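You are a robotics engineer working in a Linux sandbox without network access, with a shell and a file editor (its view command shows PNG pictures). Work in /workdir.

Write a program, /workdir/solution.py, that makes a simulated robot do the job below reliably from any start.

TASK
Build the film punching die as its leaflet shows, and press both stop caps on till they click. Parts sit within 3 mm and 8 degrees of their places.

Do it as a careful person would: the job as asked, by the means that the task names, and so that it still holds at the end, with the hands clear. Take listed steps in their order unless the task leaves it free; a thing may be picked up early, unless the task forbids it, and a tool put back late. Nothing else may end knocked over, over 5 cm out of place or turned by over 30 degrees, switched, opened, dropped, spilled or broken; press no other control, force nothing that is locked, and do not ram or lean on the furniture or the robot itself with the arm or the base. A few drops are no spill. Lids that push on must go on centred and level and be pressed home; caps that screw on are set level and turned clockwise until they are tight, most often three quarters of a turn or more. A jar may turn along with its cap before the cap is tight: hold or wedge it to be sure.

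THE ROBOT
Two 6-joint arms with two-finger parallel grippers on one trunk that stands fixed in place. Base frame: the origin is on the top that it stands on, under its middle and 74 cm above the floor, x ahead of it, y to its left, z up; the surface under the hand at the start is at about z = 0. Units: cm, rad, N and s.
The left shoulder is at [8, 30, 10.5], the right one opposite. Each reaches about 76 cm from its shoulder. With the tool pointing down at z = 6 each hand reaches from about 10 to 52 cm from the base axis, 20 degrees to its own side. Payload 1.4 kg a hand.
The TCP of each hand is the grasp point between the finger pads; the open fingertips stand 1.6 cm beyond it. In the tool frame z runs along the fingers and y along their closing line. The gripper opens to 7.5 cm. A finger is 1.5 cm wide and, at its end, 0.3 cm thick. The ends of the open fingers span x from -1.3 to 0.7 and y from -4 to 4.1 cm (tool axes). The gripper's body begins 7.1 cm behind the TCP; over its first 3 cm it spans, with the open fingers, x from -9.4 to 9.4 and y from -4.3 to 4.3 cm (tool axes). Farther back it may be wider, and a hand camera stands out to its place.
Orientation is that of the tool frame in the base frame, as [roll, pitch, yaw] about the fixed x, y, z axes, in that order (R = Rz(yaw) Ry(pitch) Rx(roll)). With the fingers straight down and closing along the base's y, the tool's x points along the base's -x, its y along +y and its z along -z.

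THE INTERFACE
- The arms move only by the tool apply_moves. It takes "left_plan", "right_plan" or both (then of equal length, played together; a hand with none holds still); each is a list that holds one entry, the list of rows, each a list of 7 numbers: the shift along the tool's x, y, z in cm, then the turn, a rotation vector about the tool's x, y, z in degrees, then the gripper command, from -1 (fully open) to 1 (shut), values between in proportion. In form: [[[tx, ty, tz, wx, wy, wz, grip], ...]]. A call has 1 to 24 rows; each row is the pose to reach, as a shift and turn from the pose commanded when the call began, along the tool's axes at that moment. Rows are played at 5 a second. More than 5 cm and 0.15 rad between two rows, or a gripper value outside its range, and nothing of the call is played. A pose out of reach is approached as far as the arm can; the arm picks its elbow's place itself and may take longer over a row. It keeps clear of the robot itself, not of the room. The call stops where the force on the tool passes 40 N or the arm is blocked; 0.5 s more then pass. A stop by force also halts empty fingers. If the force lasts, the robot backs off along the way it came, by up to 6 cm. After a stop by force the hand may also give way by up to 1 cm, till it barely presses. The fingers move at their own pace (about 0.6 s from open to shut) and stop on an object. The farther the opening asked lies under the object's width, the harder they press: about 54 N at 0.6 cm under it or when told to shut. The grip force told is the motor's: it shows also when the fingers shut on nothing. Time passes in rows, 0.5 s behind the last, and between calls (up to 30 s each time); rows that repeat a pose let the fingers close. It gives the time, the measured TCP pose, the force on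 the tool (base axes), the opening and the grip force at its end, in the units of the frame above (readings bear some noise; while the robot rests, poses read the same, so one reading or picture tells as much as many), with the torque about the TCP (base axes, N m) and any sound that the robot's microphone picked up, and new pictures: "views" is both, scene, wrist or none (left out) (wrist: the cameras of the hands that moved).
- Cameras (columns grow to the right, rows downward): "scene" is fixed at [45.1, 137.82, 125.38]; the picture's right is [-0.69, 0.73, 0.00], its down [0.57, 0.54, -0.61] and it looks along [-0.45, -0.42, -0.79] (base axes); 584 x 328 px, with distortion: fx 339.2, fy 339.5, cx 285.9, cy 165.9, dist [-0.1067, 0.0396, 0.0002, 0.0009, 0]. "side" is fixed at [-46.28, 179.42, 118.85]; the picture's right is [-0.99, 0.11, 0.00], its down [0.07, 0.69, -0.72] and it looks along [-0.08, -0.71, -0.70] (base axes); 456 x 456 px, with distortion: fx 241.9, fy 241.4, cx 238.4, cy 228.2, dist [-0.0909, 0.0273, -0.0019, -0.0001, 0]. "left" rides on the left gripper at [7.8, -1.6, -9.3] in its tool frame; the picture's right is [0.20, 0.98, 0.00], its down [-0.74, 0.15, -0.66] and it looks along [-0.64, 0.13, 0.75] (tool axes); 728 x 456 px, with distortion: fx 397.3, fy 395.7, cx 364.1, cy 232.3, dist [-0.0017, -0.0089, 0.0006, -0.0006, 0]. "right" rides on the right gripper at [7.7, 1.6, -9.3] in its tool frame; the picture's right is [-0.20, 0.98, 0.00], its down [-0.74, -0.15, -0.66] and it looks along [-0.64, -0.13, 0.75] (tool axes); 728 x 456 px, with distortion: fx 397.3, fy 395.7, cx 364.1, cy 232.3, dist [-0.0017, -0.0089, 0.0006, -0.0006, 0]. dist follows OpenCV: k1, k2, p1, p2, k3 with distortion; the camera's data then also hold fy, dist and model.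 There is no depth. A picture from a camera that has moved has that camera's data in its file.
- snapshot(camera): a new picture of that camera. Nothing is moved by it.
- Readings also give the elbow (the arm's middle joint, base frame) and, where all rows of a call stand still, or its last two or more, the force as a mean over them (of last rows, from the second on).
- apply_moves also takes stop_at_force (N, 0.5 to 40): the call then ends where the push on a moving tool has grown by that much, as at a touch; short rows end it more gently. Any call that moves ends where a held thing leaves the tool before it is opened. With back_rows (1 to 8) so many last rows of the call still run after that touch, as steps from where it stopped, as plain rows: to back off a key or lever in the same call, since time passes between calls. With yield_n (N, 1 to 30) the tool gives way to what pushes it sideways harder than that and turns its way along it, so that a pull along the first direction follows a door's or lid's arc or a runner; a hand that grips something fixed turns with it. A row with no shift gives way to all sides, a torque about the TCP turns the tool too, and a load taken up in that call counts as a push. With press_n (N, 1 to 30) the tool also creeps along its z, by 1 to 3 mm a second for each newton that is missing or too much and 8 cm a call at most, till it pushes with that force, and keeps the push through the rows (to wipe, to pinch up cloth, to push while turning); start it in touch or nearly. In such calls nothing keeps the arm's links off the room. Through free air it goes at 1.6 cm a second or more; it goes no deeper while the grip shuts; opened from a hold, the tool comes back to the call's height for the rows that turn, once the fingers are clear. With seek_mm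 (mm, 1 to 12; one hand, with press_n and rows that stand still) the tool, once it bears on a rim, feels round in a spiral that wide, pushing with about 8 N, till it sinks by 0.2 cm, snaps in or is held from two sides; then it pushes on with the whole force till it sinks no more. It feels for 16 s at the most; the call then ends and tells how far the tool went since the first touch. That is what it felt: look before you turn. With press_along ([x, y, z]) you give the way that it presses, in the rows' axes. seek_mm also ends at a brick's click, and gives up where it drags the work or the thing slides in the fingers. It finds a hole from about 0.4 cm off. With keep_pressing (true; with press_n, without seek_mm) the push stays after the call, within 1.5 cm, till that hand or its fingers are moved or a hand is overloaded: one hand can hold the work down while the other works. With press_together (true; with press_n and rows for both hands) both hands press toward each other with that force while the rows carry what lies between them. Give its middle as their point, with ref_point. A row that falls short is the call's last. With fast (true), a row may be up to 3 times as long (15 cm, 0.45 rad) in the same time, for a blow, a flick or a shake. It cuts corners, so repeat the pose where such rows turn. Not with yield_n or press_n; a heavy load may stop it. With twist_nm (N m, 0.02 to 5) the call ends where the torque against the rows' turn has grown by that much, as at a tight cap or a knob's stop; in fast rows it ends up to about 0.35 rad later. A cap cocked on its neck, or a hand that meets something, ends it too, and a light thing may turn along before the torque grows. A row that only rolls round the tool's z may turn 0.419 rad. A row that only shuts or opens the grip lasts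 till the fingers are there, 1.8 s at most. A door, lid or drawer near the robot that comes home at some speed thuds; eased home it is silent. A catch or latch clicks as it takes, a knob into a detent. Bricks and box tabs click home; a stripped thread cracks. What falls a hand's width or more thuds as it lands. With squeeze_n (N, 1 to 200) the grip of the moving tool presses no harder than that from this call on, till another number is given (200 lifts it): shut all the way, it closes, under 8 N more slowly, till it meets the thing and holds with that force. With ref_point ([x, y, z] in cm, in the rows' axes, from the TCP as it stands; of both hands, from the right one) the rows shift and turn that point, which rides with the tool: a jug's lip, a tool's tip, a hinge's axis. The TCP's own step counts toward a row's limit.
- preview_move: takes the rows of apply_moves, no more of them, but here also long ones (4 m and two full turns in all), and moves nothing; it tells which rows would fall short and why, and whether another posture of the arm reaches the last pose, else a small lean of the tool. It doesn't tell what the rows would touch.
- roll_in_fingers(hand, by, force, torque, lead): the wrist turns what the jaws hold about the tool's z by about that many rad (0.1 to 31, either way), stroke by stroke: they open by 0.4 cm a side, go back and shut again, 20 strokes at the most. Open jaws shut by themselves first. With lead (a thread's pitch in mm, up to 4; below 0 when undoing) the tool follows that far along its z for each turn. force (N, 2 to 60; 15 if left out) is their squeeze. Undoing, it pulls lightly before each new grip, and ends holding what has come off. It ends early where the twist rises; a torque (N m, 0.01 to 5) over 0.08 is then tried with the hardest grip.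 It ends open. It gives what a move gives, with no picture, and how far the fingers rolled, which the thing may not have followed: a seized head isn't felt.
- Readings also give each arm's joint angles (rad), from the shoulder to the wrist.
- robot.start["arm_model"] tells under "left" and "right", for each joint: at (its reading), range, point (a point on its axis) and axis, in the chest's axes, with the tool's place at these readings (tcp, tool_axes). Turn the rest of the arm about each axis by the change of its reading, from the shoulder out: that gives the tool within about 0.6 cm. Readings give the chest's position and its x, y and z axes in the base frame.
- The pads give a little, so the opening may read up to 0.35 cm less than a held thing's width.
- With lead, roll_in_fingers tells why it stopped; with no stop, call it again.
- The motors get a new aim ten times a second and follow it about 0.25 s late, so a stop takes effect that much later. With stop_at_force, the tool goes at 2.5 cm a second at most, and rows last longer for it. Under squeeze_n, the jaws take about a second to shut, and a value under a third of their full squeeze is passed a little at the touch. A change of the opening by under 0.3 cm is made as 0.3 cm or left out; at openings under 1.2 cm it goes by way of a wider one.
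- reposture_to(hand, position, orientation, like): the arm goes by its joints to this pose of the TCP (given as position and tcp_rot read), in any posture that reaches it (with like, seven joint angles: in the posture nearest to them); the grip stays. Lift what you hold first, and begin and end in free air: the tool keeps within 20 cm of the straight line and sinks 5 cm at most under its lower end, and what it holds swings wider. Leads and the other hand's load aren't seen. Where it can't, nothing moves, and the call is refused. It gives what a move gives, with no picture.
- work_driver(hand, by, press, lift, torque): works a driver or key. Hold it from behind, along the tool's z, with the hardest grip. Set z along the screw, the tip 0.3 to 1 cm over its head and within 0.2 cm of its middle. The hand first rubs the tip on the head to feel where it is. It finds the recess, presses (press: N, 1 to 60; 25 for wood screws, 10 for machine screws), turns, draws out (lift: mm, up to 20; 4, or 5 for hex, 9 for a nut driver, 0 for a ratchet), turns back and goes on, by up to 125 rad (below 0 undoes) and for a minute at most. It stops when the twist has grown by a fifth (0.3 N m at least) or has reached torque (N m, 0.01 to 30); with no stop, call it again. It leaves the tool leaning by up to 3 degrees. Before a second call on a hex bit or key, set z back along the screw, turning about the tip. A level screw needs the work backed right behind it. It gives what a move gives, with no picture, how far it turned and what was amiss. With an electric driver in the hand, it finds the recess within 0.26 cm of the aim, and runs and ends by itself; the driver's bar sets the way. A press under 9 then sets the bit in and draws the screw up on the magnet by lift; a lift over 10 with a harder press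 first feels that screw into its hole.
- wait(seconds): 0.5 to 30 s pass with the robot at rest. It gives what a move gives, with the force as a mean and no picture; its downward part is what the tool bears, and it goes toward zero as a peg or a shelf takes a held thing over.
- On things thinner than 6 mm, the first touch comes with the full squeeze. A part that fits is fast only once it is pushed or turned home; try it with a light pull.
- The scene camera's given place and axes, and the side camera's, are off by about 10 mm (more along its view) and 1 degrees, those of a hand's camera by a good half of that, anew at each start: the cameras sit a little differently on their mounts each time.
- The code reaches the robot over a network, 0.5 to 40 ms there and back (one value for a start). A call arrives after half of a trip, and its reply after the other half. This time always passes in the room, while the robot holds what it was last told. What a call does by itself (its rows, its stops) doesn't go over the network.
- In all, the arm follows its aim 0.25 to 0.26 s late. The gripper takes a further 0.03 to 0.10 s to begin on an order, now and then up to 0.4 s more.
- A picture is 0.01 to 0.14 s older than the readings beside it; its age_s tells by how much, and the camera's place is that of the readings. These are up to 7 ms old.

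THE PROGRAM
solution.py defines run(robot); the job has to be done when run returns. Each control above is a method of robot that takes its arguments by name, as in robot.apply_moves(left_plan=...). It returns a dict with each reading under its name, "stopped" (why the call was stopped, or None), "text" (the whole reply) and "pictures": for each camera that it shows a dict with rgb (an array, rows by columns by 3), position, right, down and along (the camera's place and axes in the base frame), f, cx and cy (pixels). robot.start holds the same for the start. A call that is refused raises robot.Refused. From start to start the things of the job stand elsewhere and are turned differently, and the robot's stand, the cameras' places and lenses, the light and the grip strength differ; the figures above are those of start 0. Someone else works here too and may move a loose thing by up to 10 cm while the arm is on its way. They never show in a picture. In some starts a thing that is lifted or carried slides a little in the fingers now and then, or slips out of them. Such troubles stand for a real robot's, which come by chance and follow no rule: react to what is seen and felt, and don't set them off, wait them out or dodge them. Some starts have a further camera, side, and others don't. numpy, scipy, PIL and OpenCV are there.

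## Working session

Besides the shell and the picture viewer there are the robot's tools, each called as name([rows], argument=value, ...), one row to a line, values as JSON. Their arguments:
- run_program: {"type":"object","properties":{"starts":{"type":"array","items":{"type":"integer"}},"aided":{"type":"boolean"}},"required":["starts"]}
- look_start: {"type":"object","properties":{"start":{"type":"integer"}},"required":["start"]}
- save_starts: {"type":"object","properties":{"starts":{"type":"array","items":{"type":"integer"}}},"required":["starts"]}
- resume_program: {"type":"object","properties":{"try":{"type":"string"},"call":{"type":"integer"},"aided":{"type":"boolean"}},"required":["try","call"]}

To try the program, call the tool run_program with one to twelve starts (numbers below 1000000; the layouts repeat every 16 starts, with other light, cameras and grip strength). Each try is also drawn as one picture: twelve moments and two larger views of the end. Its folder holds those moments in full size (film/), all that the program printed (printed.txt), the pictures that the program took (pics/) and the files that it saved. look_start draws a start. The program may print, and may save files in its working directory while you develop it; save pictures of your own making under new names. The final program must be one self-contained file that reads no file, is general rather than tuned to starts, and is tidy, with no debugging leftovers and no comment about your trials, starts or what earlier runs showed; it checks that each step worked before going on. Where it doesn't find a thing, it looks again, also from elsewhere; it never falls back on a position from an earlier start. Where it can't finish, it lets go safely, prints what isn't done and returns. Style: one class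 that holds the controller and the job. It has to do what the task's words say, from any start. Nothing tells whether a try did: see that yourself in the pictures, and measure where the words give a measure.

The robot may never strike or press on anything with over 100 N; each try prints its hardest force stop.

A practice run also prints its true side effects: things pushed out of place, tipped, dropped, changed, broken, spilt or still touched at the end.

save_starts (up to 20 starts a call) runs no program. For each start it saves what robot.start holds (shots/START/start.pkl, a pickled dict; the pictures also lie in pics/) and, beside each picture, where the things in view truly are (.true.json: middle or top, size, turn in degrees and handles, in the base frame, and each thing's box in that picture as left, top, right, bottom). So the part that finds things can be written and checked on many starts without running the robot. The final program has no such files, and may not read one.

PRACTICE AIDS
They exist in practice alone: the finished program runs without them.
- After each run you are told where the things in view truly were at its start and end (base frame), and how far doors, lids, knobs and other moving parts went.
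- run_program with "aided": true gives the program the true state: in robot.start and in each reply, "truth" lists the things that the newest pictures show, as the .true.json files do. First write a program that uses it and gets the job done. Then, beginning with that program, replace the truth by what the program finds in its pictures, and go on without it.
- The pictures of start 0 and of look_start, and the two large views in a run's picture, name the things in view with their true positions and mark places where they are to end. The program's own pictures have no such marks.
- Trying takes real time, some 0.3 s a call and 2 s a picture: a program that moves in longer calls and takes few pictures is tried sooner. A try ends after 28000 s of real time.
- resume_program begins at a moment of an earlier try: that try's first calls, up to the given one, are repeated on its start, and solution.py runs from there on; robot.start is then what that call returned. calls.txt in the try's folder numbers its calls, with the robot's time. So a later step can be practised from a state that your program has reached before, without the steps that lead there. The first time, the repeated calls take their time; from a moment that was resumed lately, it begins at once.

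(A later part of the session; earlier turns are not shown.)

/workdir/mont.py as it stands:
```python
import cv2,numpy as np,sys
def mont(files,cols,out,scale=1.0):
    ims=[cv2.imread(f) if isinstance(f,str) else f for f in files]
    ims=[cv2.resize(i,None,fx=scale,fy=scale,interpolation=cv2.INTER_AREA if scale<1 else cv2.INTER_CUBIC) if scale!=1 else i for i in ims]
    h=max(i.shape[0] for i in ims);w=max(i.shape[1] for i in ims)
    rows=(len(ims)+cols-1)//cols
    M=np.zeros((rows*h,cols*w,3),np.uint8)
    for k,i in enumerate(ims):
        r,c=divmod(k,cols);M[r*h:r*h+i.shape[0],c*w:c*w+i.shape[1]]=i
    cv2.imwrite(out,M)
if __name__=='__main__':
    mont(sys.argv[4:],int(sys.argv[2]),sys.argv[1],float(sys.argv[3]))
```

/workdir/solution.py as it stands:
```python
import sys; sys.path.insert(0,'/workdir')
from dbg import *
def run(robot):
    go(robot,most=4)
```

```bash
cd /workdir; cat src/f_plan.py
```

```text
    def find_parts(self, views):
        """Adds the loose parts that the views show and that are not known yet."""
        def missing(name):
            return len(self.named(name)) - len(self.named(name, "lost")) < LOOSE.count(name)

        wanted = list(filter(missing, dict.fromkeys(LOOSE)))
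        self.spot_marks(views, [name for name in wanted if name in MARKS])
        offers = [(merit, name, pose) for name in wanted if name not in MARKS for merit, pose in self.candidates(name, views)]
        for merit, name, pose in sorted(offers, key=lambda offer: -offer[0]):
            if merit > (1.38 if KINDS[name].colour == "pale" else 1.15) and missing(name) and self.clearance(pose[None, :3, 3] + 0.3 * UP, None) > 0.4:
                self.add_thing(name, pose)

    def map_clutter(self, views):
        """Heights that the things which are not of this job may have: no higher than the lowest
        point through which bench is seen, and no steeper than a leaflet on its stand."""
        grid = new_grid((-10, -90), (80, 90), 0.5)
        sights = [self.labelled(view) for view in views]

        def bench_through(z):
            seen = sum(from_above(view, camera, (view.labels == 1).astype(np.float32), grid, z) for view, camera in sights)
            return cv2.morphologyEx((seen > 0.8).astype(np.uint8), cv2.MORPH_OPEN, np.ones((2, 2)))

        free = bench_through(0)
        for thing in self.things:
            corners = carry(thing.pose, np.c_[thing.kind.outline + 2.5 * unit(thing.kind.outline), np.zeros(len(thing.kind.outline))])
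            cv2.fillConvexPoly(free, np.rint((corners[:, :2] - grid.low) / grid.cell).astype(np.int32), 1)
        free = cv2.morphologyEx(free, cv2.MORPH_CLOSE, np.ones((4, 4)))
        inland = grid.cell * cv2.distanceTransform(1 - free, cv2.DIST_L2, 5)
        grid.heights = np.where(free, -9, np.minimum(1.5 + 2 * inland, 27)).astype(np.float32)
        for z in (9, 7, 5, 3):
            grid.heights[(bench_through(z) > 0) & (grid.heights > z)] = z
        self.clutter = grid

    # ------------------------------------------------------------ planning

    def over_clutter(self, points):
        cells = np.clip(np.rint((points[..., :2] - self.clutter.low) / self.clutter.cell).astype(int), 0, np.array(self.clutter.size) - 1)
        return points[..., 2] - self.clutter.heights[cells[..., 1], cells[..., 0]]

    def clearance(self, points, without):
        """The least gap between each set of points and the known things."""
        gaps, middle = np.full(points.shape[:-1], 3.0), points.reshape(-1, 3).mean(0)
        for thing in self.things:
            if thing is not without and thing.state not in ("held", "lost") and norm(thing.pose[:2, 3] - middle[:2]) < 28:
                low = points[..., 2] < carry(thing.pose, thing.kind.shape.corners)[:, 2].max() + 0.75
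                gaps[low] = np.minimum(gaps[low], gap_to(thing.kind.shape, thing.pose, points[low]))
        return gaps.min(-1)

    def rate(self, arm, thing, pose, rise, slack, spot):
        """For each grasp of a part at a pose, the joint angles and a cost: low where the arm is at ease there and
        a rise higher, the fingers have room to open by the slack, and the camera sees the spot."""
        grasps = GRASPS[thing.name]
        tools = pose @ grasps.poses
        joints, miss = joints_for(arm, np.array([tools, shift(z=rise) @ tools]))
        margin = np.minimum(joints - arm.low, arm.high - joints).min((0, 2))
        reach = norm(tools[:, :2, 3] - arm.points[0, :2])
        costs = np.where((miss.max(0) < 0.05) & (margin > 0.04), grasps.costs + 0.1 / np.maximum(margin, 0.04) + np.square(reach / 35), np.inf)
        chosen = np.flatnonzero(costs < np.inf)
        if len(chosen):
            hands = {width: hand_points(min(width + 2 * slack, 7.5)) for width in set(grasps.widths)}
            points = np.array([carry(tools[k], hands[grasps.widths[k]]) for k in chosen])
            gap = self.clearance(points, thing)
            costs[chosen] += np.where(gap > 0.12, 0.6 / np.maximum(gap, 0.12), np.inf) + 0.7 * np.maximum(0, 2 - self.over_clutter(points).min(-1))
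            tall = [t for t in self.things if t is not thing and t.state in ("fixed", "seated") and norm(t.pose[:2, 3] - spot[:2]) < 16]
            ring = spot + np.c_[circle(0, 0, 0.5, 6), np.full(6, 0.1)]
            for k in chosen[costs[chosen] < np.inf] if tall else ():
                eye = (tools[k] @ arm.mount)[:3, 3] + UP * rise / 2
                costs[k] += 2 * np.any([hidden(t.kind.shape, t.pose, eye, ring) for t in tall], 0).mean()
        costs += self.whim * self.random.random(len(costs))
        return Bag(arm=arm, tools=tools, costs=costs, rise=rise, tried=set(), spot=None)

    def rate_pick(self, arm, thing, pose):
        """Beside a small part the fingers first feel for the bench, so they need room down there."""
        tips = GRASPS[thing.name].height if (thing.on or thing).name in MARKS else 0.15
        lowest = shift(z=tips - GRASPS[thing.name].height) @ pose
        return self.rate(arm, thing, lowest, OVER_PARTS - tips, 0.7, pose[:3, 3] + UP * 0.7 * thing.kind.top)

    def rate_place(self, arm, thing, pose, rise):
        return self.rate(arm, thing, pose, rise + 0.8, 0.35, pose[:3, 3] + UP * (rise if thing.name not in MARKS else 9))

    def rate_spot(self, arm, thing, spot):
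        rated = self.rate_place(arm, thing, spot, OVER_PARTS - 0.8)
        rated.spot = spot
        return rated

    @staticmethod
    def way_down(arm, tool, rise):
        """Joint angles from the travel posture down to a tool pose: travel, overhead, a rise over it, there."""
        there = joints_for(arm, tool)[0]
        near = joints_for(arm, shift(z=rise) @ tool, there)[0]
        axis = np.cross(UP, unit(tool[:3, 3] - arm.points[0]))
        place = np.r_[tool[:2, 3], max(15.0, tool[2, 3] + rise + 1.5)]
        joints, miss = joints_for(arm, np.array([frame(frame(-lean * unit(axis))[:3, :3] @ tool[:3, :3], place) for lean in np.arange(0, 0.9, 0.05)]), near)
        overhead = joints[np.argmin(np.maximum(miss, 0.05) + 30 * np.maximum(0, np.maximum(arm.low - joints, joints - arm.high).max(-1) + 0.03))]
        travel = np.r_[min(overhead[0], 1.05), TRAVEL, np.clip(overhead[5], -1.9, 1.9)]
        return [travel, np.clip(overhead, arm.low + 0.03, arm.high - 0.03), near, there]

    def passable(self, rated, k):
        """Whether the arm gets to a grasp without meeting itself; with little room to spare, it costs more."""
        if k in rated.tried:
            return True
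        rated.tried.add(k)
        arm, tool = rated.arm, rated.tools[k]
        stops = [arm.aim] + self.way_down(arm, tool, rated.rise)
        path = [joints for a, b, count in zip(stops, stops[1:], (5, 6, 3, 2)) for joints in np.linspace(a, b, count + 1)[1:]]
        for room, more in ((1.2, 2.5), (0.4, np.inf)):
            around = joints_for(arm, np.array([shift(x, y, -room / 2) @ tool for x, y in circle(0, 0, room, 6)]), stops[-1])[0]
            if "short" not in self.robot.preview_move(**{arm.hand + "_plan": self.rows(arm, arm.aim, path + list(around))})["text"]:
                return room > 1
            rated.costs[k] += more
        return False

    def best_pair(self, thing, pairs, checked=True):
        """Of rated picks and places, the cheapest two that one grasp joins."""
        while pairs:
            totals = np.array([np.where(GRASPS[thing.name].alike, pick.costs[:, None] + place.costs, np.inf) for pick, place in pairs])
            which, i, j = np.unravel_index(totals.argmin(), totals.shape)
            pick, place = pairs[which]
            if totals.min() == np.inf:
                break
            if not checked or self.passable(pick, i) and self.passable(place, j):
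                return Bag(arm=pick.arm, cost=totals.min(), grasp=i, pick=pick, place=place, regrasp=j)
        return None

    def free_spots(self, thing, count=6):
        """Poses in which a part can be set down on the bench, with room round it."""
        base = self.base.pose
        rim = np.array([(x, y, 0.3) for x, y in thing.kind.outline + 1.0 * unit(thing.kind.outline)])
        rim = np.vstack([np.linspace(a, b, 1 + int(norm(b - a)), endpoint=False) for a, b in zip(rim, np.roll(rim, 1, 0))] + [[(0, 0, 0.3)]])
        yaws = np.arange(0, 2 * np.pi / thing.kind.turns, np.pi / 6) if thing.kind.turns else [0.0]
        offers = []
        for x in np.arange(14, 47, 2.0):
            for y in base[1, 3] + np.arange(-36, 31, 2.0):
                poses = np.array([flat(x, y, yaw) for yaw in yaws])
                points = np.array([carry(pose, rim) for pose in poses])
                gaps = np.where(self.over_clutter(points).min(-1) > 0, self.clearance(points, thing), -1)
                hands = {min(self.arms.values(), key=lambda arm: norm(arm.points[0, :2] - pose[:2, 3])).hand for pose in (base, thing.pose)}
                strain = max(abs(norm(self.arms[hand].points[0, :2] - (x, y)) - 28) for hand in hands)
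                if gaps.max() > 0.5:
                    offers.append((strain / 6 - gaps.mean(), poses[gaps > 0.5]))
        spots = []
        for _, poses in sorted(offers, key=lambda offer: offer[0]):
            if len(spots) < count and all(norm(poses[0, :2, 3] - other[0, :2, 3]) > 5 for other in spots):
                spots.append(poses)
        return [pose for poses in spots for pose in poses]

    def plan(self, thing, seat, rise):
        """How to bring a part to its seat, or where no grasp does that well, to a spot on the bench from which one does."""
        arms = list(self.arms.values())
        picks, places = [self.rate_pick(arm, thing, thing.pose) for arm in arms], [self.rate_place(arm, thing, seat, rise) for arm in arms]
        direct = self.best_pair(thing, list(zip(picks, places)))
        ideal = min(pick.costs.min() for pick in picks) + min(place.costs.min() for place in places)
        if direct and (direct.cost < ideal + REGRASP_COST or thing.set_down or thing.on):
            return direct
        ways = [Bag(there=[(pick, self.rate_spot(pick.arm, thing, spot)) for pick in picks if pick.costs.min() < np.inf],
                    onward=[(self.rate_pick(arm, thing, spot), place) for arm, place in zip(arms, places)]) for spot in self.free_spots(thing)]

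        def cost(way, checked=False):
            legs = [self.best_pair(thing, pairs, checked) for pairs in (way.there, way.onward)]
            return sum(leg.cost for leg in legs) if all(legs) else np.inf

        while ways:
            way = min(ways, key=cost)
            hoped = cost(way)
            if not hoped < (direct.cost + REGRASP_COST / 2 if direct else np.inf):
                break
            if cost(way, True) <= hoped:
                return self.best_pair(thing, way.there)
        return direct
```

```bash
cd /workdir; cat src/g_job.py; cat build.py; cat dbg.py
```

```text
    # ------------------------------------------------------------ following the parts by sight

    def learn(self, arm):
        """A picture that also improves the calibration."""
        view = self.look(arm)
        self.measure_marks(view, 1.7)
        self.recalibrate()
        self.settle_view(view)
        return view

    def sharpen(self, view, thing, spread):
        """Fits a standing thing, or what it stands on, anew to a picture. False if it is not there.
        A small part does not show how far away it is, so it keeps its height."""
        seen = thing.on or thing
        group = [t for t in self.things if t is seen or t.on is seen]
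        movers = [t for t in group if t is seen or t.name in MARKS]
        large = seen.name in MARKS
        tilt = 0.04 * spread if large else 0.002
        turn = spread / (2 + norm(seen.kind.outline).max()) if seen.kind.turns else 1e-4
        spreads = np.array([spread, spread, spread if large or spread > 0.1 else 0.02, tilt, tilt, turn])
        best = None
        for x, y in spread * np.vstack([(0, 0), circle(0, 0, 1.2, 6), circle(0, 0, 2.4, 10)]):
            start = shift(x, y)
            found = fit([self.sight(view, [(t.kind.shape, start @ t.pose) for t in movers], movers)], start @ seen.pose, spreads)
            if best is None or found.share > best.share + 0.06:
                best, move = found, found.move @ start
            if best.share > GOOD_FIT or spread < 0.3:
                break
        if best.share < FAIR_FIT:
            return False
        height = seen.pose[2, 3]
        for moved in group:
            moved.pose = move @ moved.pose
        if not large:
            self.slide_to(view, seen, height)
        return True

    @staticmethod
    def slide_to(view, thing, height):
        """Shifts a thing along the line of sight to a height."""
        ray = carry(thing.pose, UP * thing.kind.top) - view.camera[:3, 3]
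        thing.pose = shift(*ray * (height - thing.pose[2, 3]) / ray[2]) @ thing.pose

    def see_hold(self, view):
        """Fits the held part to a picture, also where it has slid in the fingers. A small part does not
        show how far away it is, so it is only shifted across the line of sight."""
        arm = self.arms[view.hand]
        shape, pads = arm.held.kind.shape, UP * (TOUCH - 0.8)
        ray = pads - arm.mount[:3, 3]
        along = view.tool @ frame((0, np.arctan2(ray[0], ray[2]), 0), pads)
        sights = [self.sight(view, [(shape, view.tool @ arm.taken)], [arm.held])]
        depth = 0.7 if arm.held.name in MARKS else 0.002
        best = near = fit(sights, along, np.array([0.06, 0.05, 0.06 * depth, 0.002, 0.002, 0.002]))
        for slide, swing in ((0.3, 0.03), (0.6, 0.08)):
            if best.share < 0.85:
                found = fit(sights, along, np.array([slide, 0.05, slide * depth, 0.002, swing, 0.002]))
                best = found if found.share > best.share + 0.1 + abs(found.x[4]) else best
        if best.share > FAIR_FIT:
            arm.hold = inv(view.tool) @ best.move @ view.tool @ arm.taken
            arm.taken = arm.taken if best is near else arm.hold
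            view.riders[1] = (shape, arm.hold)

    def offset(self, view, goal, spread=0.1):
        """How far a picture shows the held part from a goal on the base."""
        self.see_hold(view)
        if not self.sharpen(view, self.base, spread):
            self.sharpen(view, self.base, 0.5)
        return twist(inv(self.base.pose @ goal) @ view.tool @ self.arms[view.hand].hold)[:3]

    def height_over_seat(self, arm, thing):
        """How far over its seat a picture shows a part that has been let go; None if it is not in its guide."""
        view = self.look(arm)
        thing.state, thing.on = "placed", None
        self.sharpen(view, self.base, 0.2)
        thing.pose = self.base.pose @ thing.seat
        tilt = 0.02 if thing.name in MARKS else 0.003
        found = self.fit_thing(view, thing.name, thing.pose, (0.03, 0.03, 0.4, tilt, tilt, 0.01), [thing])
        if found.share < FAIR_FIT:
            thing.state = "lost"
            return None
        thing.state, thing.on = "seated", self.base
        return found.x[2]

    # ------------------------------------------------------------ picking up and setting down

    def pick(self, thing, plan):
        arm, grasps = plan.arm, GRASPS[thing.name]
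        grasp, width = grasps.poses[plan.grasp], grasps.widths[plan.grasp]

        def tips_at(height):
            return thing.pose @ shift(z=height - grasps.height) @ grasp

        def follow(view, spread):
            if not any(self.sharpen(view, thing, wide) for wide in sorted({spread, 0.6})):
                thing.state = "lost"
                raise Setback(f"the {thing.name} is not where it was seen")
            return view

        arm.grip = grip_for(width + 1.6)
        self.come_down(arm, plan.pick.tools[plan.grasp], plan.pick.rise)
        follow(self.learn(arm), 0.6)
        self.settle(arm, tips_at(thing.kind.top + 0.5), 0.15, 2)
        view = follow(self.look(arm), 0.2)
        if (thing.on or thing).name not in MARKS:
            self.settle(arm, tips_at(1.0), 0.15, 2)
            touched = self.press(arm, tips_at(0), 9)
            error = self.tool(arm)[2, 3] - tips_at(0)[2, 3]
            if touched and abs(error) > 1.5:
                raise Setback(f"the fingers do not get down beside the {thing.name}")
            self.slide_to(view, thing, thing.pose[2, 3] + error * touched)
            self.lift(arm, grasps.height)
        self.settle(arm, tips_at(grasps.height))
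        follow(self.look(arm), 0.1)
        off = twist(inv(self.tool(arm)) @ thing.pose @ grasp)
        self.open_to(arm, 0, squeeze_n=grasps.squeeze)
        if not -0.45 < arm.opening - width < 0.15:
            self.open_to(arm, width + 1.6)
            thing.state = "lost"
            raise Setback(f"the fingers did not get hold of the {thing.name}")
        # The pads square a part up and centre it; only its place and pitch between them stay as they were.
        arm.hold = arm.taken = frame((0, off[4], 0), (off[0], 0, off[2])) @ inv(grasp)
        arm.held, arm.grasp, arm.width = thing, plan.grasp, arm.opening
        thing.state, thing.on = "held", None
        self.lift(arm, plan.pick.rise)
        self.go_up(arm)

    def let_go(self, arm):
        thing, arm.held = arm.held, None
        thing.state, thing.pose = "lost", self.tool(arm) @ arm.hold
        self.open_to(arm, GRASPS[thing.name].widths[arm.grasp] + 0.7)
        return thing

    def held_as(self, plan, pose):
        """The pose that the held part has when it is laid at a pose with the planned grasp."""
        poses = GRASPS[plan.arm.held.name].poses
        return pose @ poses[plan.regrasp] @ inv(poses[plan.grasp])

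    def set_down(self, plan):
        """Stands the held part on the bench, at the planned spot."""
        arm, goal = plan.arm, self.held_as(plan, plan.place.spot)
        self.come_down(arm, goal @ inv(arm.hold), OVER_PARTS)
        self.see_hold(self.learn(arm))
        self.settle(arm, shift(z=1.0) @ goal @ inv(arm.hold))
        self.press(arm, goal @ inv(arm.hold), 8)
        thing = self.let_go(arm)
        thing.pose = flat(*thing.pose[:2, 3], yaw_of(thing.pose))
        thing.mark, thing.set_down = Bag(pose=thing.pose), True
        self.lift(arm, OVER_PARTS - GRASPS[thing.name].height)
        if self.sharpen(self.look(arm), thing, 0.4):
            thing.state = "loose"
        self.go_up(arm)

    # ------------------------------------------------------------ seating

    def enter(self, arm, goal, rise):
        """Brings the held part into its guide. Each time that it lands on the rim tells something about
        the error of the pictures, most of which lies along the line of sight; the next try allows for it."""
        def tool_at(error, height):
            return self.base.pose @ goal @ shift(*error + UP * height) @ inv(arm.hold)

        self.come_down(arm, tool_at(np.zeros(3), 0), rise + 1.2)
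        self.offset(self.learn(arm), goal, 0.3)
        ray = unit(carry(inv(arm.hold), arm.mount[:3, 3]))
        causes = np.vstack([0.04 * np.eye(3), 0.09 * ray, 0.05 * unit(ray * (1, 1, 0))])
        errors = (self.random.standard_normal((900, 5)) * self.random.choice((1, 1, 3), (900, 5))) @ causes
        errors = np.vstack([errors, -errors]) * (0.5 if arm.held.name in MARKS else 1)
        weights, alike = np.ones(len(errors)), caught(errors[:, None] - errors)
        for _ in range(TAPS):
            error = np.average(errors, 0, weights * alike[(alike @ weights).argmax()])
            for height in (0.6, 0.3, 0.3):
                self.settle(arm, tool_at(error, rise + height), 0.05)
                off = self.offset(self.look(arm), goal) - error
                if norm(off[:2]) < 0.08 and off[2] < rise + 0.45:
                    break
            self.press(arm, tool_at(error, rise - 0.1), 10)
            off = self.offset(self.look(arm), goal)
            if 0.3 < rise - (off - error)[2] < 0.6:
                self.press(arm, shift(z=-0.6) @ self.tool(arm), GRASPS[arm.held.name].push)
                off = self.offset(self.look(arm), goal)
            if rise - (off - error)[2] > 0.6:
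                if norm((off - error)[:2]) < 0.6:
                    return off[2]
                self.lift(arm, rise - off[2])
            below = rise - (off - errors)[:, 2]
            weights *= (1 - 0.8 * caught(off - errors)) * (0.03 + np.exp(-0.5 * np.square((below - 0.04) / 0.09)))
            self.lift(arm, 0.4)
        raise Setback(f"the {arm.held.name} does not go in")

    def tamp(self, arm, thing):
        """Presses a part that has been let go home with the shut fingertips."""
        top = carry(thing.pose, UP * thing.kind.shape.corners[:, 2].max())
        tool = frame(self.tool(arm)[:3, :3], top) @ shift(z=-TOUCH)
        self.settle(arm, shift(z=1.5) @ tool, 0.15, 2)
        self.open_to(arm, 0)
        self.settle(arm, shift(z=0.8) @ tool)
        self.press(arm, tool, MOST_FORCE if thing.name in TIGHT else 15)
        self.lift(arm, 1.5)
        self.open_to(arm, 4)

    def seat(self, plan, seat, rise):
        """Puts the held part on its seat, and sees (for a cap: also hears) that it is home."""
        arm, thing, grasps = plan.arm, plan.arm.held, GRASPS[plan.arm.held.name]
        goal, thing.seat, self.clicked = self.held_as(plan, seat), seat, False

        def is_home(height):
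            return self.clicked if thing.name == "cap" else height < 0.25

        height = self.enter(arm, goal, rise)
        if height > 1.5:
            self.move(arm, self.base.pose @ goal @ shift(z=0.7) @ inv(arm.hold), 0.4, stop_at_force=15)
        for force in (grasps.push, 30, MOST_FORCE) if thing.name in TIGHT else (grasps.push,):
            self.press(arm, self.base.pose @ goal @ inv(arm.hold), force)
            if is_home(self.offset(self.look(arm), goal)[2]):
                break
        self.let_go(arm)
        self.lift(arm, max(thing.kind.top + 0.6 - grasps.height, 1.5))
        height = self.height_over_seat(arm, thing)
        for _ in range(3 * (thing.name != "spring")):
            if height is not None and not is_home(height):
                self.tamp(arm, thing)
                height = self.height_over_seat(arm, thing)
        self.go_up(arm, rise)
        if height is None:
            raise Setback(f"the {thing.name} is not on its seat")
        return is_home(height)

    # ------------------------------------------------------------ the job

    def take_stock(self):
        for veer in (0, 0.25, 0.12):
            views = self.survey(veer)
            if self.named("base") and self.named("rack"):
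                break
        else:
            raise Setback("the die's base or the dowel rack is nowhere to be seen")
        self.base, rack = self.named("base")[0], self.named("rack")[0]
        for x, y in RACK_DOWELS:
            self.add_thing("dowel", rack.pose @ shift(x, y)).on = rack
        self.find_parts(views)
        self.map_clutter(views)

    def search(self, name, effort):
        """Looks for a part: first from the stations that best see where it last was, then from all, shifted anew each time."""
        stations = [(arm, station) for arm in self.arms.values() for station in arm.stations]
        lost = self.named(name, "lost")
        if lost and not effort:
            points = np.c_[np.vstack([circle(*lost[-1].pose[:2, 3], radius) for radius in (3, 8)]), np.ones(32)]

            def worth(pair):
                arm, station = pair
                tool = true_tool(arm, overhead(*station))
                seen = in_sight(arm.view, tool @ arm.mount, points, [(hand_shape(7.5), tool)])
                return (seen / norm(points - (tool @ arm.mount)[:3, 3]) ** 2).sum()

            best = sorted(map(worth, stations))[-4]
            stations = [pair for pair in stations if worth(pair) >= best]
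        views = []
        for arm in self.arms.values():
            headings = [heading for _, heading in arm.stations]
            views += self.sweep(arm, [(side, float(np.clip(heading + (0, 0.25, -0.25)[effort % 3], min(headings), max(headings))))
                                      for owner, (side, heading) in stations if owner is arm], False)
        self.find_parts(views)

    def put_aside(self, arm):
        """Stands the held part on a free spot, to be taken anew."""
        thing = arm.held
        pick = Bag(arm=arm, costs=np.where(np.arange(len(GRASPS[thing.name].poses)) == arm.grasp, 0, np.inf), tried={arm.grasp})
        plan = self.best_pair(thing, [(pick, self.rate_spot(arm, thing, spot)) for spot in self.free_spots(thing)])
        if not plan:
            raise Setback(f"there is no room to set the {thing.name} down")
        self.set_down(plan)

    def install(self, name, seat, rise):
        """Does one step of the leaflet. True once the part is seen on its seat."""
        searches = 0
        for attempt in range(ATTEMPTS):
            try:
                for arm in self.arms.values():
                    self.go_up(arm, 3.0)
                    if arm.held:
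                        self.put_aside(arm)
                while not self.named(name, "loose") and searches < SEARCHES:
                    self.search(name, searches)
                    searches += 1
                if not self.named(name, "loose"):
                    print(f"The {name} is nowhere to be seen.")
                    return False
                place, self.whim = self.base.pose @ seat, 0.5 * attempt
                thing = min(self.named(name, "loose"), key=lambda t: norm(t.pose[:2, 3] - place[:2, 3]))
                plan = self.plan(thing, place, rise)
                if not plan:
                    thing.state = "lost"
                    raise Setback(f"no grasp reaches the {name}")
                self.pick(thing, plan)
                searches = 0
                if plan.place.spot is not None:
                    self.set_down(plan)
                else:
                    return self.seat(plan, seat, rise)
            except Setback as setback:
                print(f"Trying again: {setback}.")
        return False

    def build(self):
        todo = list(STEPS)
        try:
            self.take_stock()
            while todo and self.install(*todo[0]):
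                todo.pop(0)
        except (Setback, self.robot.Refused) as trouble:
            print(f"Giving up: {trouble}.")
        for arm in self.arms.values():
            self.go_up(arm, 3.0)
            self.play(arm, self.swing(arm, arm.aim, HOME))
        print("Not done: " + ", ".join(name for name, _, _ in todo) if todo else "The die is built and both caps have clicked.")


def run(robot):
    DieBuilder(robot).build()
import glob,sys
src=''.join(open(f).read() for f in sorted(glob.glob('/workdir/src/*.py')))
open('/workdir/lib.py','w').write(src)
"""dev hooks: logging, overlays, checkpoints"""
import sys,os,pickle,time; sys.path.insert(0,'/workdir')
from lib import *
import lib
from rec import *
np.set_printoptions(precision=2,suppress=True,linewidth=200)
LOG=[None];ROB=[None];T0=time.time()
def log(*a):
    if LOG[0] is None: LOG[0]=open('log.txt','w')
    print('[%d]'%ROB[0].n,*a,file=LOG[0],flush=True)
class Abort(BaseException): pass
NSET=[0,4]
def draw(view,cam,movers,blockers=[],scale=2,gamma=.8,im=None,col=(0,255,0)):
    if im is None:
        im=cv2.resize(np.ascontiguousarray(view.rgb[...,::-1]).clip(0,255).astype('u1'),None,fx=scale,fy=scale,interpolation=cv2.INTER_CUBIC)
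        im=(255*(im/255.)**gamma).astype('u1')
    for sh,M in movers:
        P=carry(M,edge_samples(sh,carry(inv(M),cam[:3,3]))[0]);P=P[in_sight(view,cam,P,blockers,movers)]
        for p in project(view,cam,P)[0]: cv2.circle(im,tuple(np.round(((p+.5)*scale-.5)*16).astype(int)),12,col,-1,cv2.LINE_AA,4)
    return im
def tw(x): return '(%.2f %.2f %.2f|%.1f %.1f %.1f)'%(*x[:3],*(x[3:]/DEG))
SHOW=[False];OV={}
_fit=lib.fit
def fit(sights,origin,spread,seed=0):
    f=_fit(sights,origin,spread,seed)
    if SHOW[0] and len(sights)==1:
        v,cam,mv,bl=sights[0];name=[k for k,K in KINDS.items() if K.shape is mv[0][0]]
        log('   fit',*name,tw(f.x),'%.2f/%d'%(f.share,f.count))
        n=ROB[0].n;im=OV.get(n);OV.clear();OV[n]=draw(v,cam,[(s,f.move@M) for s,M in mv],bl,im=im,col=(0,255,0) if im is None else (0,0,255))
        os.makedirs('ov',exist_ok=True);cv2.imwrite('ov/%04d.jpg'%n,OV[n],[1,92])
    return f
lib.fit=fit
def quiet(name):
    g=getattr(DieBuilder,name)
    def w(s,*a,**k):
        o=SHOW[0];SHOW[0]=False
        try: return g(s,*a,**k)
        finally: SHOW[0]=o
    setattr(DieBuilder,name,w)
for n in('survey','find_parts','measure_marks','candidates'): quiet(n)
_read=DieBuilder.read
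SKIP=('left_','right_','chest','time_s','left joints','right joints','stops so far')
def read(s,r):
    _read(s,r)
    for l in r.get('text','').split('\n'):
        if l and not l.startswith(SKIP) and ROB[0] is not None: log('   >>',l.split('; the commanded')[0].replace('the force on the tool changed by as much as was asked','force'))
DieBuilder.read=read
def checkpoint(B,name):
    r=B.robot;B.robot=None;rep=B.reply;B.reply=None;pickle.dump((ROB[0].n,B),open(f'ck_{name}.pkl','wb'));B.robot=r;B.reply=rep;log('CHECKPOINT',name)
def begin(robot,ck=None):
    robot=ROB[0]=Recorder(robot);SHOW[0]=True
    if ck is None: return DieBuilder(robot)
    robot.n,B=pickle.load(open(ck,'rb'));B.robot=robot
    for t in B.things: t.kind=KINDS[t.name]
    return B
TN={'dowel':'steel dowel','die plate':'black die plate','guide plate':'brass guide plate','spring':'yellow die spring','top plate':'red top plate','cap':'black stop cap'}
TRUTH=[None]
_look=DieBuilder.look
def look(s,arm):
    v=_look(s,arm);v.truth=TRUTH[0]=ROB[0].last.get('truth') if hasattr(ROB[0],'last') else None;return v
DieBuilder.look=look
def true_of(name,near=None):
    c=[t for t in TRUTH[0] or [] if t['name']==TN.get(name,name)]
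    if not c: return None
    return min(c,key=lambda t:norm(np.array(t['centre'][:2])-near[:2])) if near is not None else c[0]
def ts(name,near):
    t=true_of(name,near)
    return '' if t is None else 'TRUE %s yaw %s tilt %s'%(t['centre'],t.get('yaw'),t.get('tilt'))
def wrap(name,before=None,after=None):
    g=getattr(DieBuilder,name,None)
    if g is None: return
    def w(s,*a,**k):
        if before: before(s,*a,**k)
        try: r=g(s,*a,**k)
        except Setback as e:
            if not hasattr(e,'told'):
                e.told=1;log('SETBACK',e);NSET[0]+=1
                if NSET[0]>=NSET[1]: raise Abort()
            raise
        if after: after(s,r,*a,**k)
        return r
    setattr(DieBuilder,name,w)
def _inst(s,name,seat,rise):
    k=[i for i,st in enumerate(STEPS) if st[1] is seat][0];checkpoint(s,k);log('STEP',k,name,'t=%.0f real %.0f'%(ROB[0].time,time.time()-T0))
wrap('install',_inst)
def _plan(s,p,th,*a):
    if p is None: return log('PLAN none')
    g=GRASPS[th.name].poses[p.grasp]
    log('PLAN',th.name,th.pose[:2,3],p.arm.hand,'cost %.1f'%p.cost,'pitch %.2f'%np.arcsin(g[2,0]),'grasp',p.grasp,p.regrasp,'STAGE %s'%p.place.spot[:2,3] if p.place.spot is not None else '')
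wrap('plan',None,_plan)
def _hold(s,arm): return tw(twist(arm.hold@GRASPS[arm.held.name].poses[arm.grasp]))
wrap('pick',None,lambda s,r,th,p:log('PICKED width %.2f'%p.arm.width,'hold',_hold(s,p.arm)))
wrap('press',lambda s,arm,tool,f:None,lambda s,r,arm,tool,f:log('  press',f,'dz %.2f'%(s.tool(arm)[2,3]-tool[2,3]),'F',arm.force))
wrap('offset',None,lambda s,r,v,goal,*a:log('  offset',r,'hold',_hold(s,s.arms[v.hand]),ts(s.arms[v.hand].held.name,(v.tool@s.arms[v.hand].hold)[:3,3])))
wrap('enter',None,lambda s,r,*a:log('ENTERED'))
wrap('height_over_seat',None,lambda s,r,arm,th:log('HEIGHT',th.name,r if r is None else round(r,2),ts(th.name,th.pose[:3,3])))
wrap('search',lambda s,*a:log('SEARCH',*a))
wrap('put_aside',lambda s,*a:log('PUT ASIDE'))
wrap('set_down',lambda s,*a:log('SET DOWN'))
wrap('tamp',lambda s,*a:log('TAMP'));wrap('seat');wrap('come_down');wrap('go_up')
wrap('find_parts',None,lambda s,r,v:log('THINGS',[(t.name,t.state,t.pose[:2,3].round(1).tolist()) for t in s.things]))

def go(robot,ck=None,first=0,most=4):
    NSET[1]=most;B=begin(robot,ck)
    if ck:
        B.take_stock=lambda:None;lib.STEPS=STEPS[first:]
    try: B.build()
    except Abort: print('aborted')
    log('END t=%.0f real %.0f'%(ROB[0].time,time.time()-T0))
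CASES=[]
def true_pose(B,name,near):
    """true pose of a part in the program's frame (upright parts: place only), by way of the base"""
    off=OFF[int(os.getcwd().split('start')[-1].split('_')[0])%16];real=flat(27.5,40.5+off)
    t=true_of(name,carry(real@inv(B.base.pose),near))
    return None if t is None else (carry(B.base.pose@inv(real),t['centre']),t)
OFF=[0,-30,-10,-30,-40,0,-20,-40,-40,-40,-10,-30,-10,-30,-40,-30]
def case(kind,B,v,**k):
    CASES.append(dict(kind=kind,n=ROB[0].n,hand=v.hand,mount=B.arms[v.hand].mount,tool=v.tool,opening=v.opening,joints=v.joints,**k))
def _c_off(s,r,v,goal,*a):
    A=s.arms[v.hand];case('hold',s,v,name=A.held.name,first=A.first,hold=A.hold,grasp=GRASPS[A.held.name].poses[A.grasp],true=true_pose(s,A.held.name,(v.tool@A.hold)[:3,3]),off=r)
wrap('offset',None,_c_off)
def _c_see(s,v):
    A=s.arms[v.hand]
    if getattr(A,'first_of',None) is not A.width or not hasattr(A,'first'): A.first,A.first_of=A.taken,A.width
wrap('see_hold',_c_see)
LASTV=[None]
wrap('look',None,lambda s,v,arm:LASTV.__setitem__(0,v))
def _c_h(s,r,arm,th):
    case('seated',s,LASTV[0],name=th.name,pose=th.pose,true=true_pose(s,th.name,th.pose[:3,3]),things=[(t.name,t.pose) for t in s.things if t is not th and t.state not in('lost','held')],r=r)
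wrap('height_over_seat',None,_c_h)
_go=go
def go(*a,**k):
    try: _go(*a,**k)
    finally: pickle.dump(CASES,open('cases.pkl','wb'))
```

```bash
cd /workdir; python3 build.py; cp solution.py stub.py; cp lib.py solution.py; python3 sm.py 023 | cut -c1-220
```

```text
023_start18  0:Lp0.1 <87 hand does not get to its place> Lt2h-.0 1:Lt1h.0 2:Lt1h-.0 3:Lt3h-.0 4:Lp0.1(.47)t1h.06 5:Lp0.3 {425 left hand out of reach, approached as far as the arm can: row 1 (row 1}  {427 left hand out of
023_start21  0:Lp0.1t2h.02 1:Lt1h-.04 2:Lt1h-.0 3:Lt1h.03 4:Lp-0.5(.26)t2h.03 5:L(.06)t1h.08 6:L(-.03)t5h.05 7:L(.22)t1h-.03 8:L(-.03)t1h.07 9:Lt1h-.02 10:L(.01)t1h.11 11:Lp0.1(.15)t1h.09 [709] END t=836 real 822
023_start27  0:Lt1h-.03 1:Lt1h.09 2:Lt1h.01 3:Lt4h.03 4:L(.14)t1h.08 5:Rs {323 right hand out of reach, approached as far as the arm can: row 2 (row }  {324 right hand out of reach, approached as far as the arm can: row 
023_start31  0:Lt1h-.1 1:Lt1h-.05 2:L {116 left hand out of reach, approached as far as the arm can: row 7 (row 7}  {119 left hand out of reach, approached as far as the arm can: row 1 (row 1}  {120 left hand out of reac
023_start36  0:Rt1h.08 1:Rt1h-.09 2:Ls <244 die plate is not where it was seen>  SEARCH@246 LsLt1h-.03 3:Lsp-0.3Lt1h-.02 4:R(-.03)t1h.13 5:Rp-0.1(.10)t1h-.13 6:R(-.23)t1h-.01 7:L(.05)t1h.07 8:R(-.02)t1h.02 9:Rp-0.1t1h.02
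023_start39  0:Rt1h.07 1:Rt1h-.15 2:LsLsLt1h-.0 3:LsLt1h.01 4:Rp0.1(-.33)t2h.06 5:Rp-0.1(-.60)t1h-.03 6:R(-.21)t3h.02 7:Rp-0.1(.35)t1h.08 8:R(.26)t1h.01 9:Rp-0.1t1h.04 10:Rp0.1(.11)t1h.1 11:R(-.34)t1h.14 [1183] END t=961
023_start43  0:Lt1h-.04 1:Lt2h.05 2:L <140 die plate is not where it was seen>  SEARCH@142 Lp0.1t1h.04 3:Lt2h.03 4:L(.20)t2h.07 5:Lsp0.3(.29)L(.11)t1h.01 6:L(.04)t2h-.03 7:L(.13)t1h.14 8:L(.16)t1h.11 9:Lt1h.0 10:L(-.11)t
023_start45  0:Lt1h-.04 1:Lt1h.1 2:LsLt3h-.02 3:Lsp0.3Lt1h-.01 4:L(.30)t1h.06 5:L(.17)t1h.02 6:Rsp-0.1(.10)Rp-0.1(.27)t1h.02 7:L(-.05)t1h.17 8:L(-.15)t1h.04 9:Lp-0.5t1h.03 10:L(.10)t1h.03 11:R(-.20)t1h.1 [782] END t=937 
023_start52  0:Rt1h.09 1:Rt1h-.01 2:Ls <257 die plate is not where it was seen>  SEARCH@259 LsLp-0.3t1h-.0 3:Lsp-0.3Lt1h.01 4:R(-.15)t1h.02 5:Rp-0.1(.13)t1h.0 6:R(-.20)t1h.03 7:L(.11)t1h.12 8:R(-.08)t1h.02 9:Rp-0.1t5h-.0
023_start61  0:Lt1h.02 1:Lt1h.01 2:LsLp0.3t2h.03 3:Lp0.3t1h.02 4:L(.26)t1h.03 5:L(.28)t1h.02 6:Rsp-0.1(.11)Rp-0.1(.31)t3h-.05 7:L(-.03)t1h.07 8:L(-.08)t1h.14 9:Lp-0.5 <781 top plate does not go in>  PUT@784 Lt2h.0 10:L(.
```

run_program(starts=[11,20])

```text
start 11: the program ran to its end; ended at 817 s after 661 calls; force stops 0; side effects: none; picture: runs/024_start11/film.png
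truly, at the start (base frame, cm): black die plate middle [41.7, 30.2, 0.5], turned -116.0 degrees; brass guide plate middle [13.8, 7.7, 0.4], turned -4.0 degrees; red top plate middle [29.2, 39.7, 0.6], turned 93.0 degrees; window punch middle [33.1, 25.2, 1.7], turned -44.0 degrees; yellow die spring middle [15.8, 18.4, 1.9], turned 55.0 degrees; yellow die spring middle [18.8, -2.4, 1.9], turned -11.0 degrees; black stop cap middle [45.2, 15.0, 0.9], turned 93.0 degrees; cracked screen middle [25.5, -29.5, 1.6], turned -87.0 degrees; silver thumb nut middle [28.0, -43.4, 4.9], turned -90.0 degrees; black front bezel middle [28.0, -49.0, 3.8], turned -90.0 degrees; clear cover window middle [28.0, -49.0, 3.2], turned -90.0 degrees; new screen middle [28.0, -49.0, 2.6], turned -90.0 degrees; panel back case middle [28.0, -49.0, 2.9], turned -90.0 degrees; display leaflet middle [58.9, -49.0, 13.3], turned -90.0 degrees; punching die leaflet middle [61.1, 10.7, 13.3], turned -88.0 degrees; silver thumb nut middle [28.0, -54.6, 4.9], turned -90.0 degrees
truly, at the end (base frame, cm): black die plate middle [27.5, 10.5, 2.7], turned -90.0 degrees; brass guide plate middle [27.5, 10.5, 3.6], turned -90.0 degrees; red top plate middle [27.5, 10.5, 6.6], turned 90.0 degrees; black stop cap middle [27.5, 2.7, 8.2], turned 5.0 degrees; black stop cap middle [27.5, 18.3, 8.2], turned 33.0 degrees; cracked screen middle [25.5, -29.5, 1.6], turned -87.0 degrees; silver thumb nut middle [28.0, -43.4, 4.9], turned -90.0 degrees; black front bezel middle [28.0, -49.0, 3.8], turned -90.0 degrees; clear cover window middle [28.0, -49.0, 3.2], turned -90.0 degrees; new screen middle [28.0, -49.0, 2.6], turned -90.0 degrees; panel back case middle [28.0, -49.0, 2.9], turned -90.0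 degrees; silver thumb nut middle [28.0, -54.6, 4.9], turned -90.0 degrees; yellow plug middle [21.7, 53.5, 0.6], turned 180.0 degrees; blue plug middle [29.9, 54.3, 0.6], turned -180.0 degrees; red plug middle [34.0, 56.3, 0.6], turned 180.0 degrees; display leaflet middle [58.9, -49.0, 13.3], turned -90.0 degrees
The die is built and both caps have clicked.

start 20: the program ran to its end; ended at 280 s after 159 calls; force stops 0; side effects: none; picture: runs/024_start20/film.png
truly, at the start (base frame, cm): black die plate middle [37.5, 20.1, 0.5], turned -155.0 degrees; brass guide plate middle [10.2, 5.5, 0.4], turned 75.0 degrees; red top plate middle [38.0, -0.1, 0.6], turned -87.0 degrees; window punch middle [44.0, -20.5, 1.7], turned 136.0 degrees; yellow die spring middle [45.6, 12.1, 1.9], turned 103.0 degrees; black stop cap middle [39.8, -14.5, 0.9], turned -137.0 degrees; cracked screen middle [25.5, -39.5, 1.6], turned -87.0 degrees; red plug middle [34.0, 46.3, 0.6], turned 180.0 degrees; silver thumb nut middle [28.0, -53.4, 4.9], turned -90.0 degrees; punching die leaflet middle [58.3, 6.6, 13.3], turned -90.0 degrees; black front bezel middle [28.0, -59.0, 3.8], turned -90.0 degrees; clear cover window middle [28.0, -59.0, 3.2], turned -90.0 degrees; new screen middle [28.0, -59.0, 2.6], turned -90.0 degrees; panel back case middle [28.0, -59.0, 2.9], turned -90.0 degrees; display leaflet middle [58.9, -59.0, 13.3], turned -90.0 degrees; wiring chart middle [63.9, 65.2, 13.3], turned -90.0 degrees
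truly, at the end (base frame, cm): black die plate middle [37.5, 20.1, 0.5], turned -155.0 degrees; brass guide plate middle [10.2, 5.5, 0.4], turned 75.0 degrees; red top plate middle [38.0, -0.1, 0.6], turned -87.0 degrees; window punch middle [44.0, -20.5, 1.7], turned 136.0 degrees; pilot punch middle [34.4, -22.1, 1.7], turned 19.0 degrees; yellow die spring middle [45.6, 12.1, 1.9], turned 103.0 degrees; yellow die spring middle [44.6, -2.8, 1.9], turned -173.0 degrees; black stop cap middle [39.8, -14.5, 0.9], turned -137.0 degrees; cracked screen middle [25.5, -39.5, 1.6], turned -87.0 degrees; yellow plug middle [21.7, 43.5, 0.6], turned 180.0 degrees; blue plug middle [29.9, 44.3, 0.6], turned -180.0 degrees; black plug middle [25.8, 45.5, 0.6], turned 180.0 degrees; green plug middle [17.6, 44.8, 0.6], turned 180.0 degrees; red plug middle [34.0, 46.3, 0.6], turned 180.0 degrees; silver thumb nut middle [28.0, -53.4, 4.9], turned -90.0 degrees; black front bezel middle [28.0, -59.0, 3.8], turned -90.0 degrees
Trying again: the dowel slipped out of the fingers.
The dowel is nowhere to be seen.
Not done: dowel, die plate, guide plate, pilot punch, square punch, window punch, spring, spring, top plate, cap, cap
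```

View /workdir/runs/024_start20/film.png

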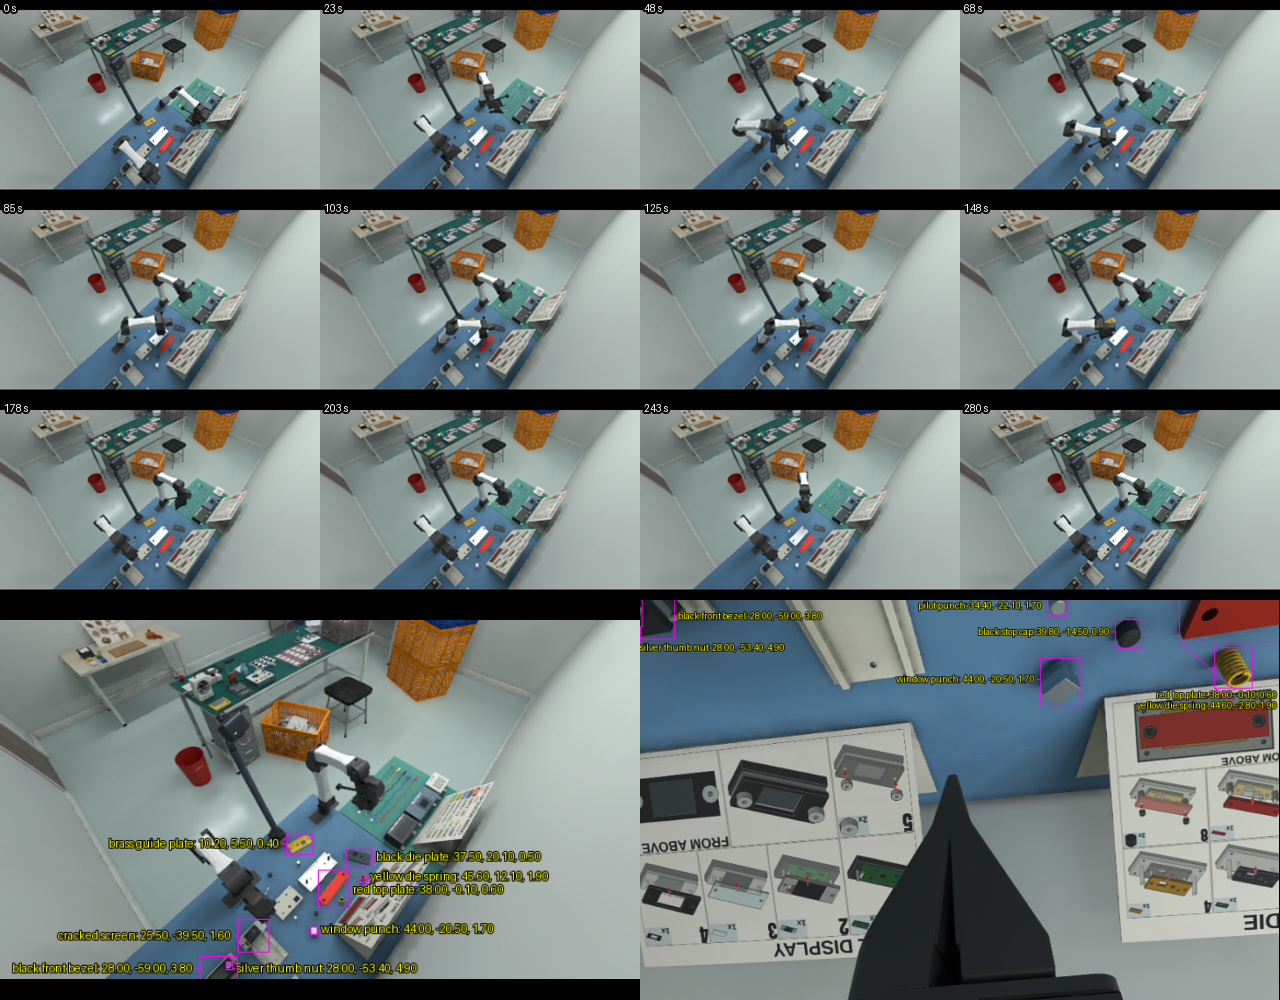

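```bash
cd /workdir; cat runs/024_start20/printed.txt; ls runs/024_start20; sed -n 60,130p runs/024_start20/calls.txt | cut -c1-200; cat runs/024_start11/printed.txt
```

```text
Trying again: the dowel slipped out of the fingers.
The dowel is nowhere to be seen.
Not done: dowel, die plate, guide plate, pilot punch, square punch, window punch, spring, spring, top plate, cap, cap
calls.txt
film
film.png
pics
printed.txt
solution.py
60 100.0 s apply_moves
61 103.2 s apply_moves
62 106.0 s apply_moves
63 106.0 s snapshot
64 110.2 s apply_moves
65 114.0 s apply_moves
66 114.0 s snapshot
67 118.2 s apply_moves
68 118.2 s snapshot
69 119.8 s apply_moves
70 121.9 s apply_moves
71 122.8 s apply_moves
72 122.8 s snapshot
73 124.6 s apply_moves
74 127.4 s apply_moves
75 127.6 s preview_move
76 127.6 s preview_move
77 132.3 s apply_moves
78 133.3 s apply_moves
79 133.3 s snapshot
80 134.3 s apply_moves
81 135.3 s apply_moves
82 135.3 s snapshot
83 137.3 s apply_moves
84 138.3 s apply_moves
85 138.3 s snapshot
86 139.9 s apply_moves
87 142.0 s apply_moves
88 144.1 s apply_moves
89 146.2 s apply_moves
90 148.0 s apply_moves
91 153.3 s apply_moves
92 155.3 s apply_moves
93 155.3 s snapshot
94 157.4 s apply_moves
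95 157.5 s snapshot
96 159.4 s apply_moves
97 159.4 s snapshot
98 164.8 s apply_moves
99 167.7 s apply_moves
100 167.7 s snapshot
101 172.9 s apply_moves
102 178.3 s apply_moves
103 181.5 s apply_moves
104 181.5 s snapshot
105 183.6 s apply_moves
106 183.6 s snapshot
107 185.6 s apply_moves
108 185.6 s snapshot
109 191.0 s apply_moves
110 194.3 s apply_moves
111 194.3 s snapshot
112 195.9 s apply_moves
113 195.9 s snapshot
114 198.0 s apply_moves
115 198.1 s snapshot
116 202.7 s apply_moves
117 207.2 s apply_moves
118 207.2 s snapshot
119 209.4 s apply_moves
120 209.4 s snapshot
121 211.3 s apply_moves
122 211.4 s snapshot
123 216.8 s apply_moves
124 220.2 s apply_moves
125 220.2 s snapshot
126 221.7 s apply_moves
127 221.8 s snapshot
128 223.9 s apply_moves
129 223.9 s snapshot
130 228.5 s apply_moves
The die is built and both caps have clicked.
```

```bash
cd /workdir; ls runs/024_start20/pics | grep png | tr '\n' ' '; cat raw.py
```

```text
000_left.png 000_right.png 000_scene.png 000_side.png 005_left.png 007_left.png 009_left.png 013_left.png 016_left.png 018_left.png 021_right.png 023_right.png 025_right.png 029_right.png 032_right.png 034_right.png 041_right.png 044_right.png 049_right.png 058_right.png 063_right.png 067_right.png 072_right.png 077_right.png 081_right.png 084_right.png 088_right.png 097_right.png 100_right.png 103_right.png 113_right.png 116_right.png 118_right.png 122_right.png 127_left.png 129_left.png 131_left.png 135_left.png 137_left.png 139_left.png 143_right.png 145_right.png 147_right.png 151_right.png 153_right.png 155_right.png 159_left.png 161_left.png 163_left.png 167_left.png 169_left.png 171_left.png 175_right.png 177_right.png 179_right.png 182_right.png 185_right.png 187_right.png import sys,cv2,glob,numpy as np
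from rec import calls
from mont import mont
# raw.py cols x0 y0 x1 y1 scale run:n,n ...
cols=int(sys.argv[1]);x0,y0,x1,y1=map(int,sys.argv[2:6]);sc=float(sys.argv[6]);ims=[]
for a in sys.argv[7:]:
    run,ns=a.split(':');ns=[int(n) for n in ns.split(',')];got={}
    for n,c in enumerate(calls(glob.glob('/workdir/runs/'+run)[0])):
        if n in ns and c[0]=='snapshot': got[n]=list(c[2]['pictures'].values())[0]['rgb']
        if n>=max(ns): break
    for n,im in got.items():
        im=cv2.resize(im[y0:y1,x0:x1,::-1].copy(),None,fx=sc,fy=sc,interpolation=cv2.INTER_CUBIC if sc>1 else cv2.INTER_AREA);cv2.putText(im,str(n),(5,20),0,.6,(0,255,255),2);ims.append(im)
mont(ims,cols,'/workdir/v/a.png',1)
```

```bash
cd /workdir; python3 -c "
import cv2
from mont import mont
ims=[cv2.imread(f'runs/024_start20/pics/{n}_right.png') for n in ('097','100','103','113','116','118')]
mont(ims,2,'v/a.png',1)
"; tail -n +75 runs/024_start20/calls.txt | head -30 | tr '\n' ';'
```

```text
75 127.6 s preview_move;76 127.6 s preview_move;77 132.3 s apply_moves;78 133.3 s apply_moves;79 133.3 s snapshot;80 134.3 s apply_moves;81 135.3 s apply_moves;82 135.3 s snapshot;83 137.3 s apply_moves;84 138.3 s apply_moves;85 138.3 s snapshot;86 139.9 s apply_moves;87 142.0 s apply_moves;88 144.1 s apply_moves;89 146.2 s apply_moves;90 148.0 s apply_moves;91 153.3 s apply_moves;92 155.3 s apply_moves;93 155.3 s snapshot;94 157.4 s apply_moves;95 157.5 s snapshot;96 159.4 s apply_moves;97 159.4 s snapshot;98 164.8 s apply_moves;99 167.7 s apply_moves;100 167.7 s snapshot;101 172.9 s apply_moves;102 178.3 s apply_moves;103 181.5 s apply_moves;104 181.5 s snapshot;
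```

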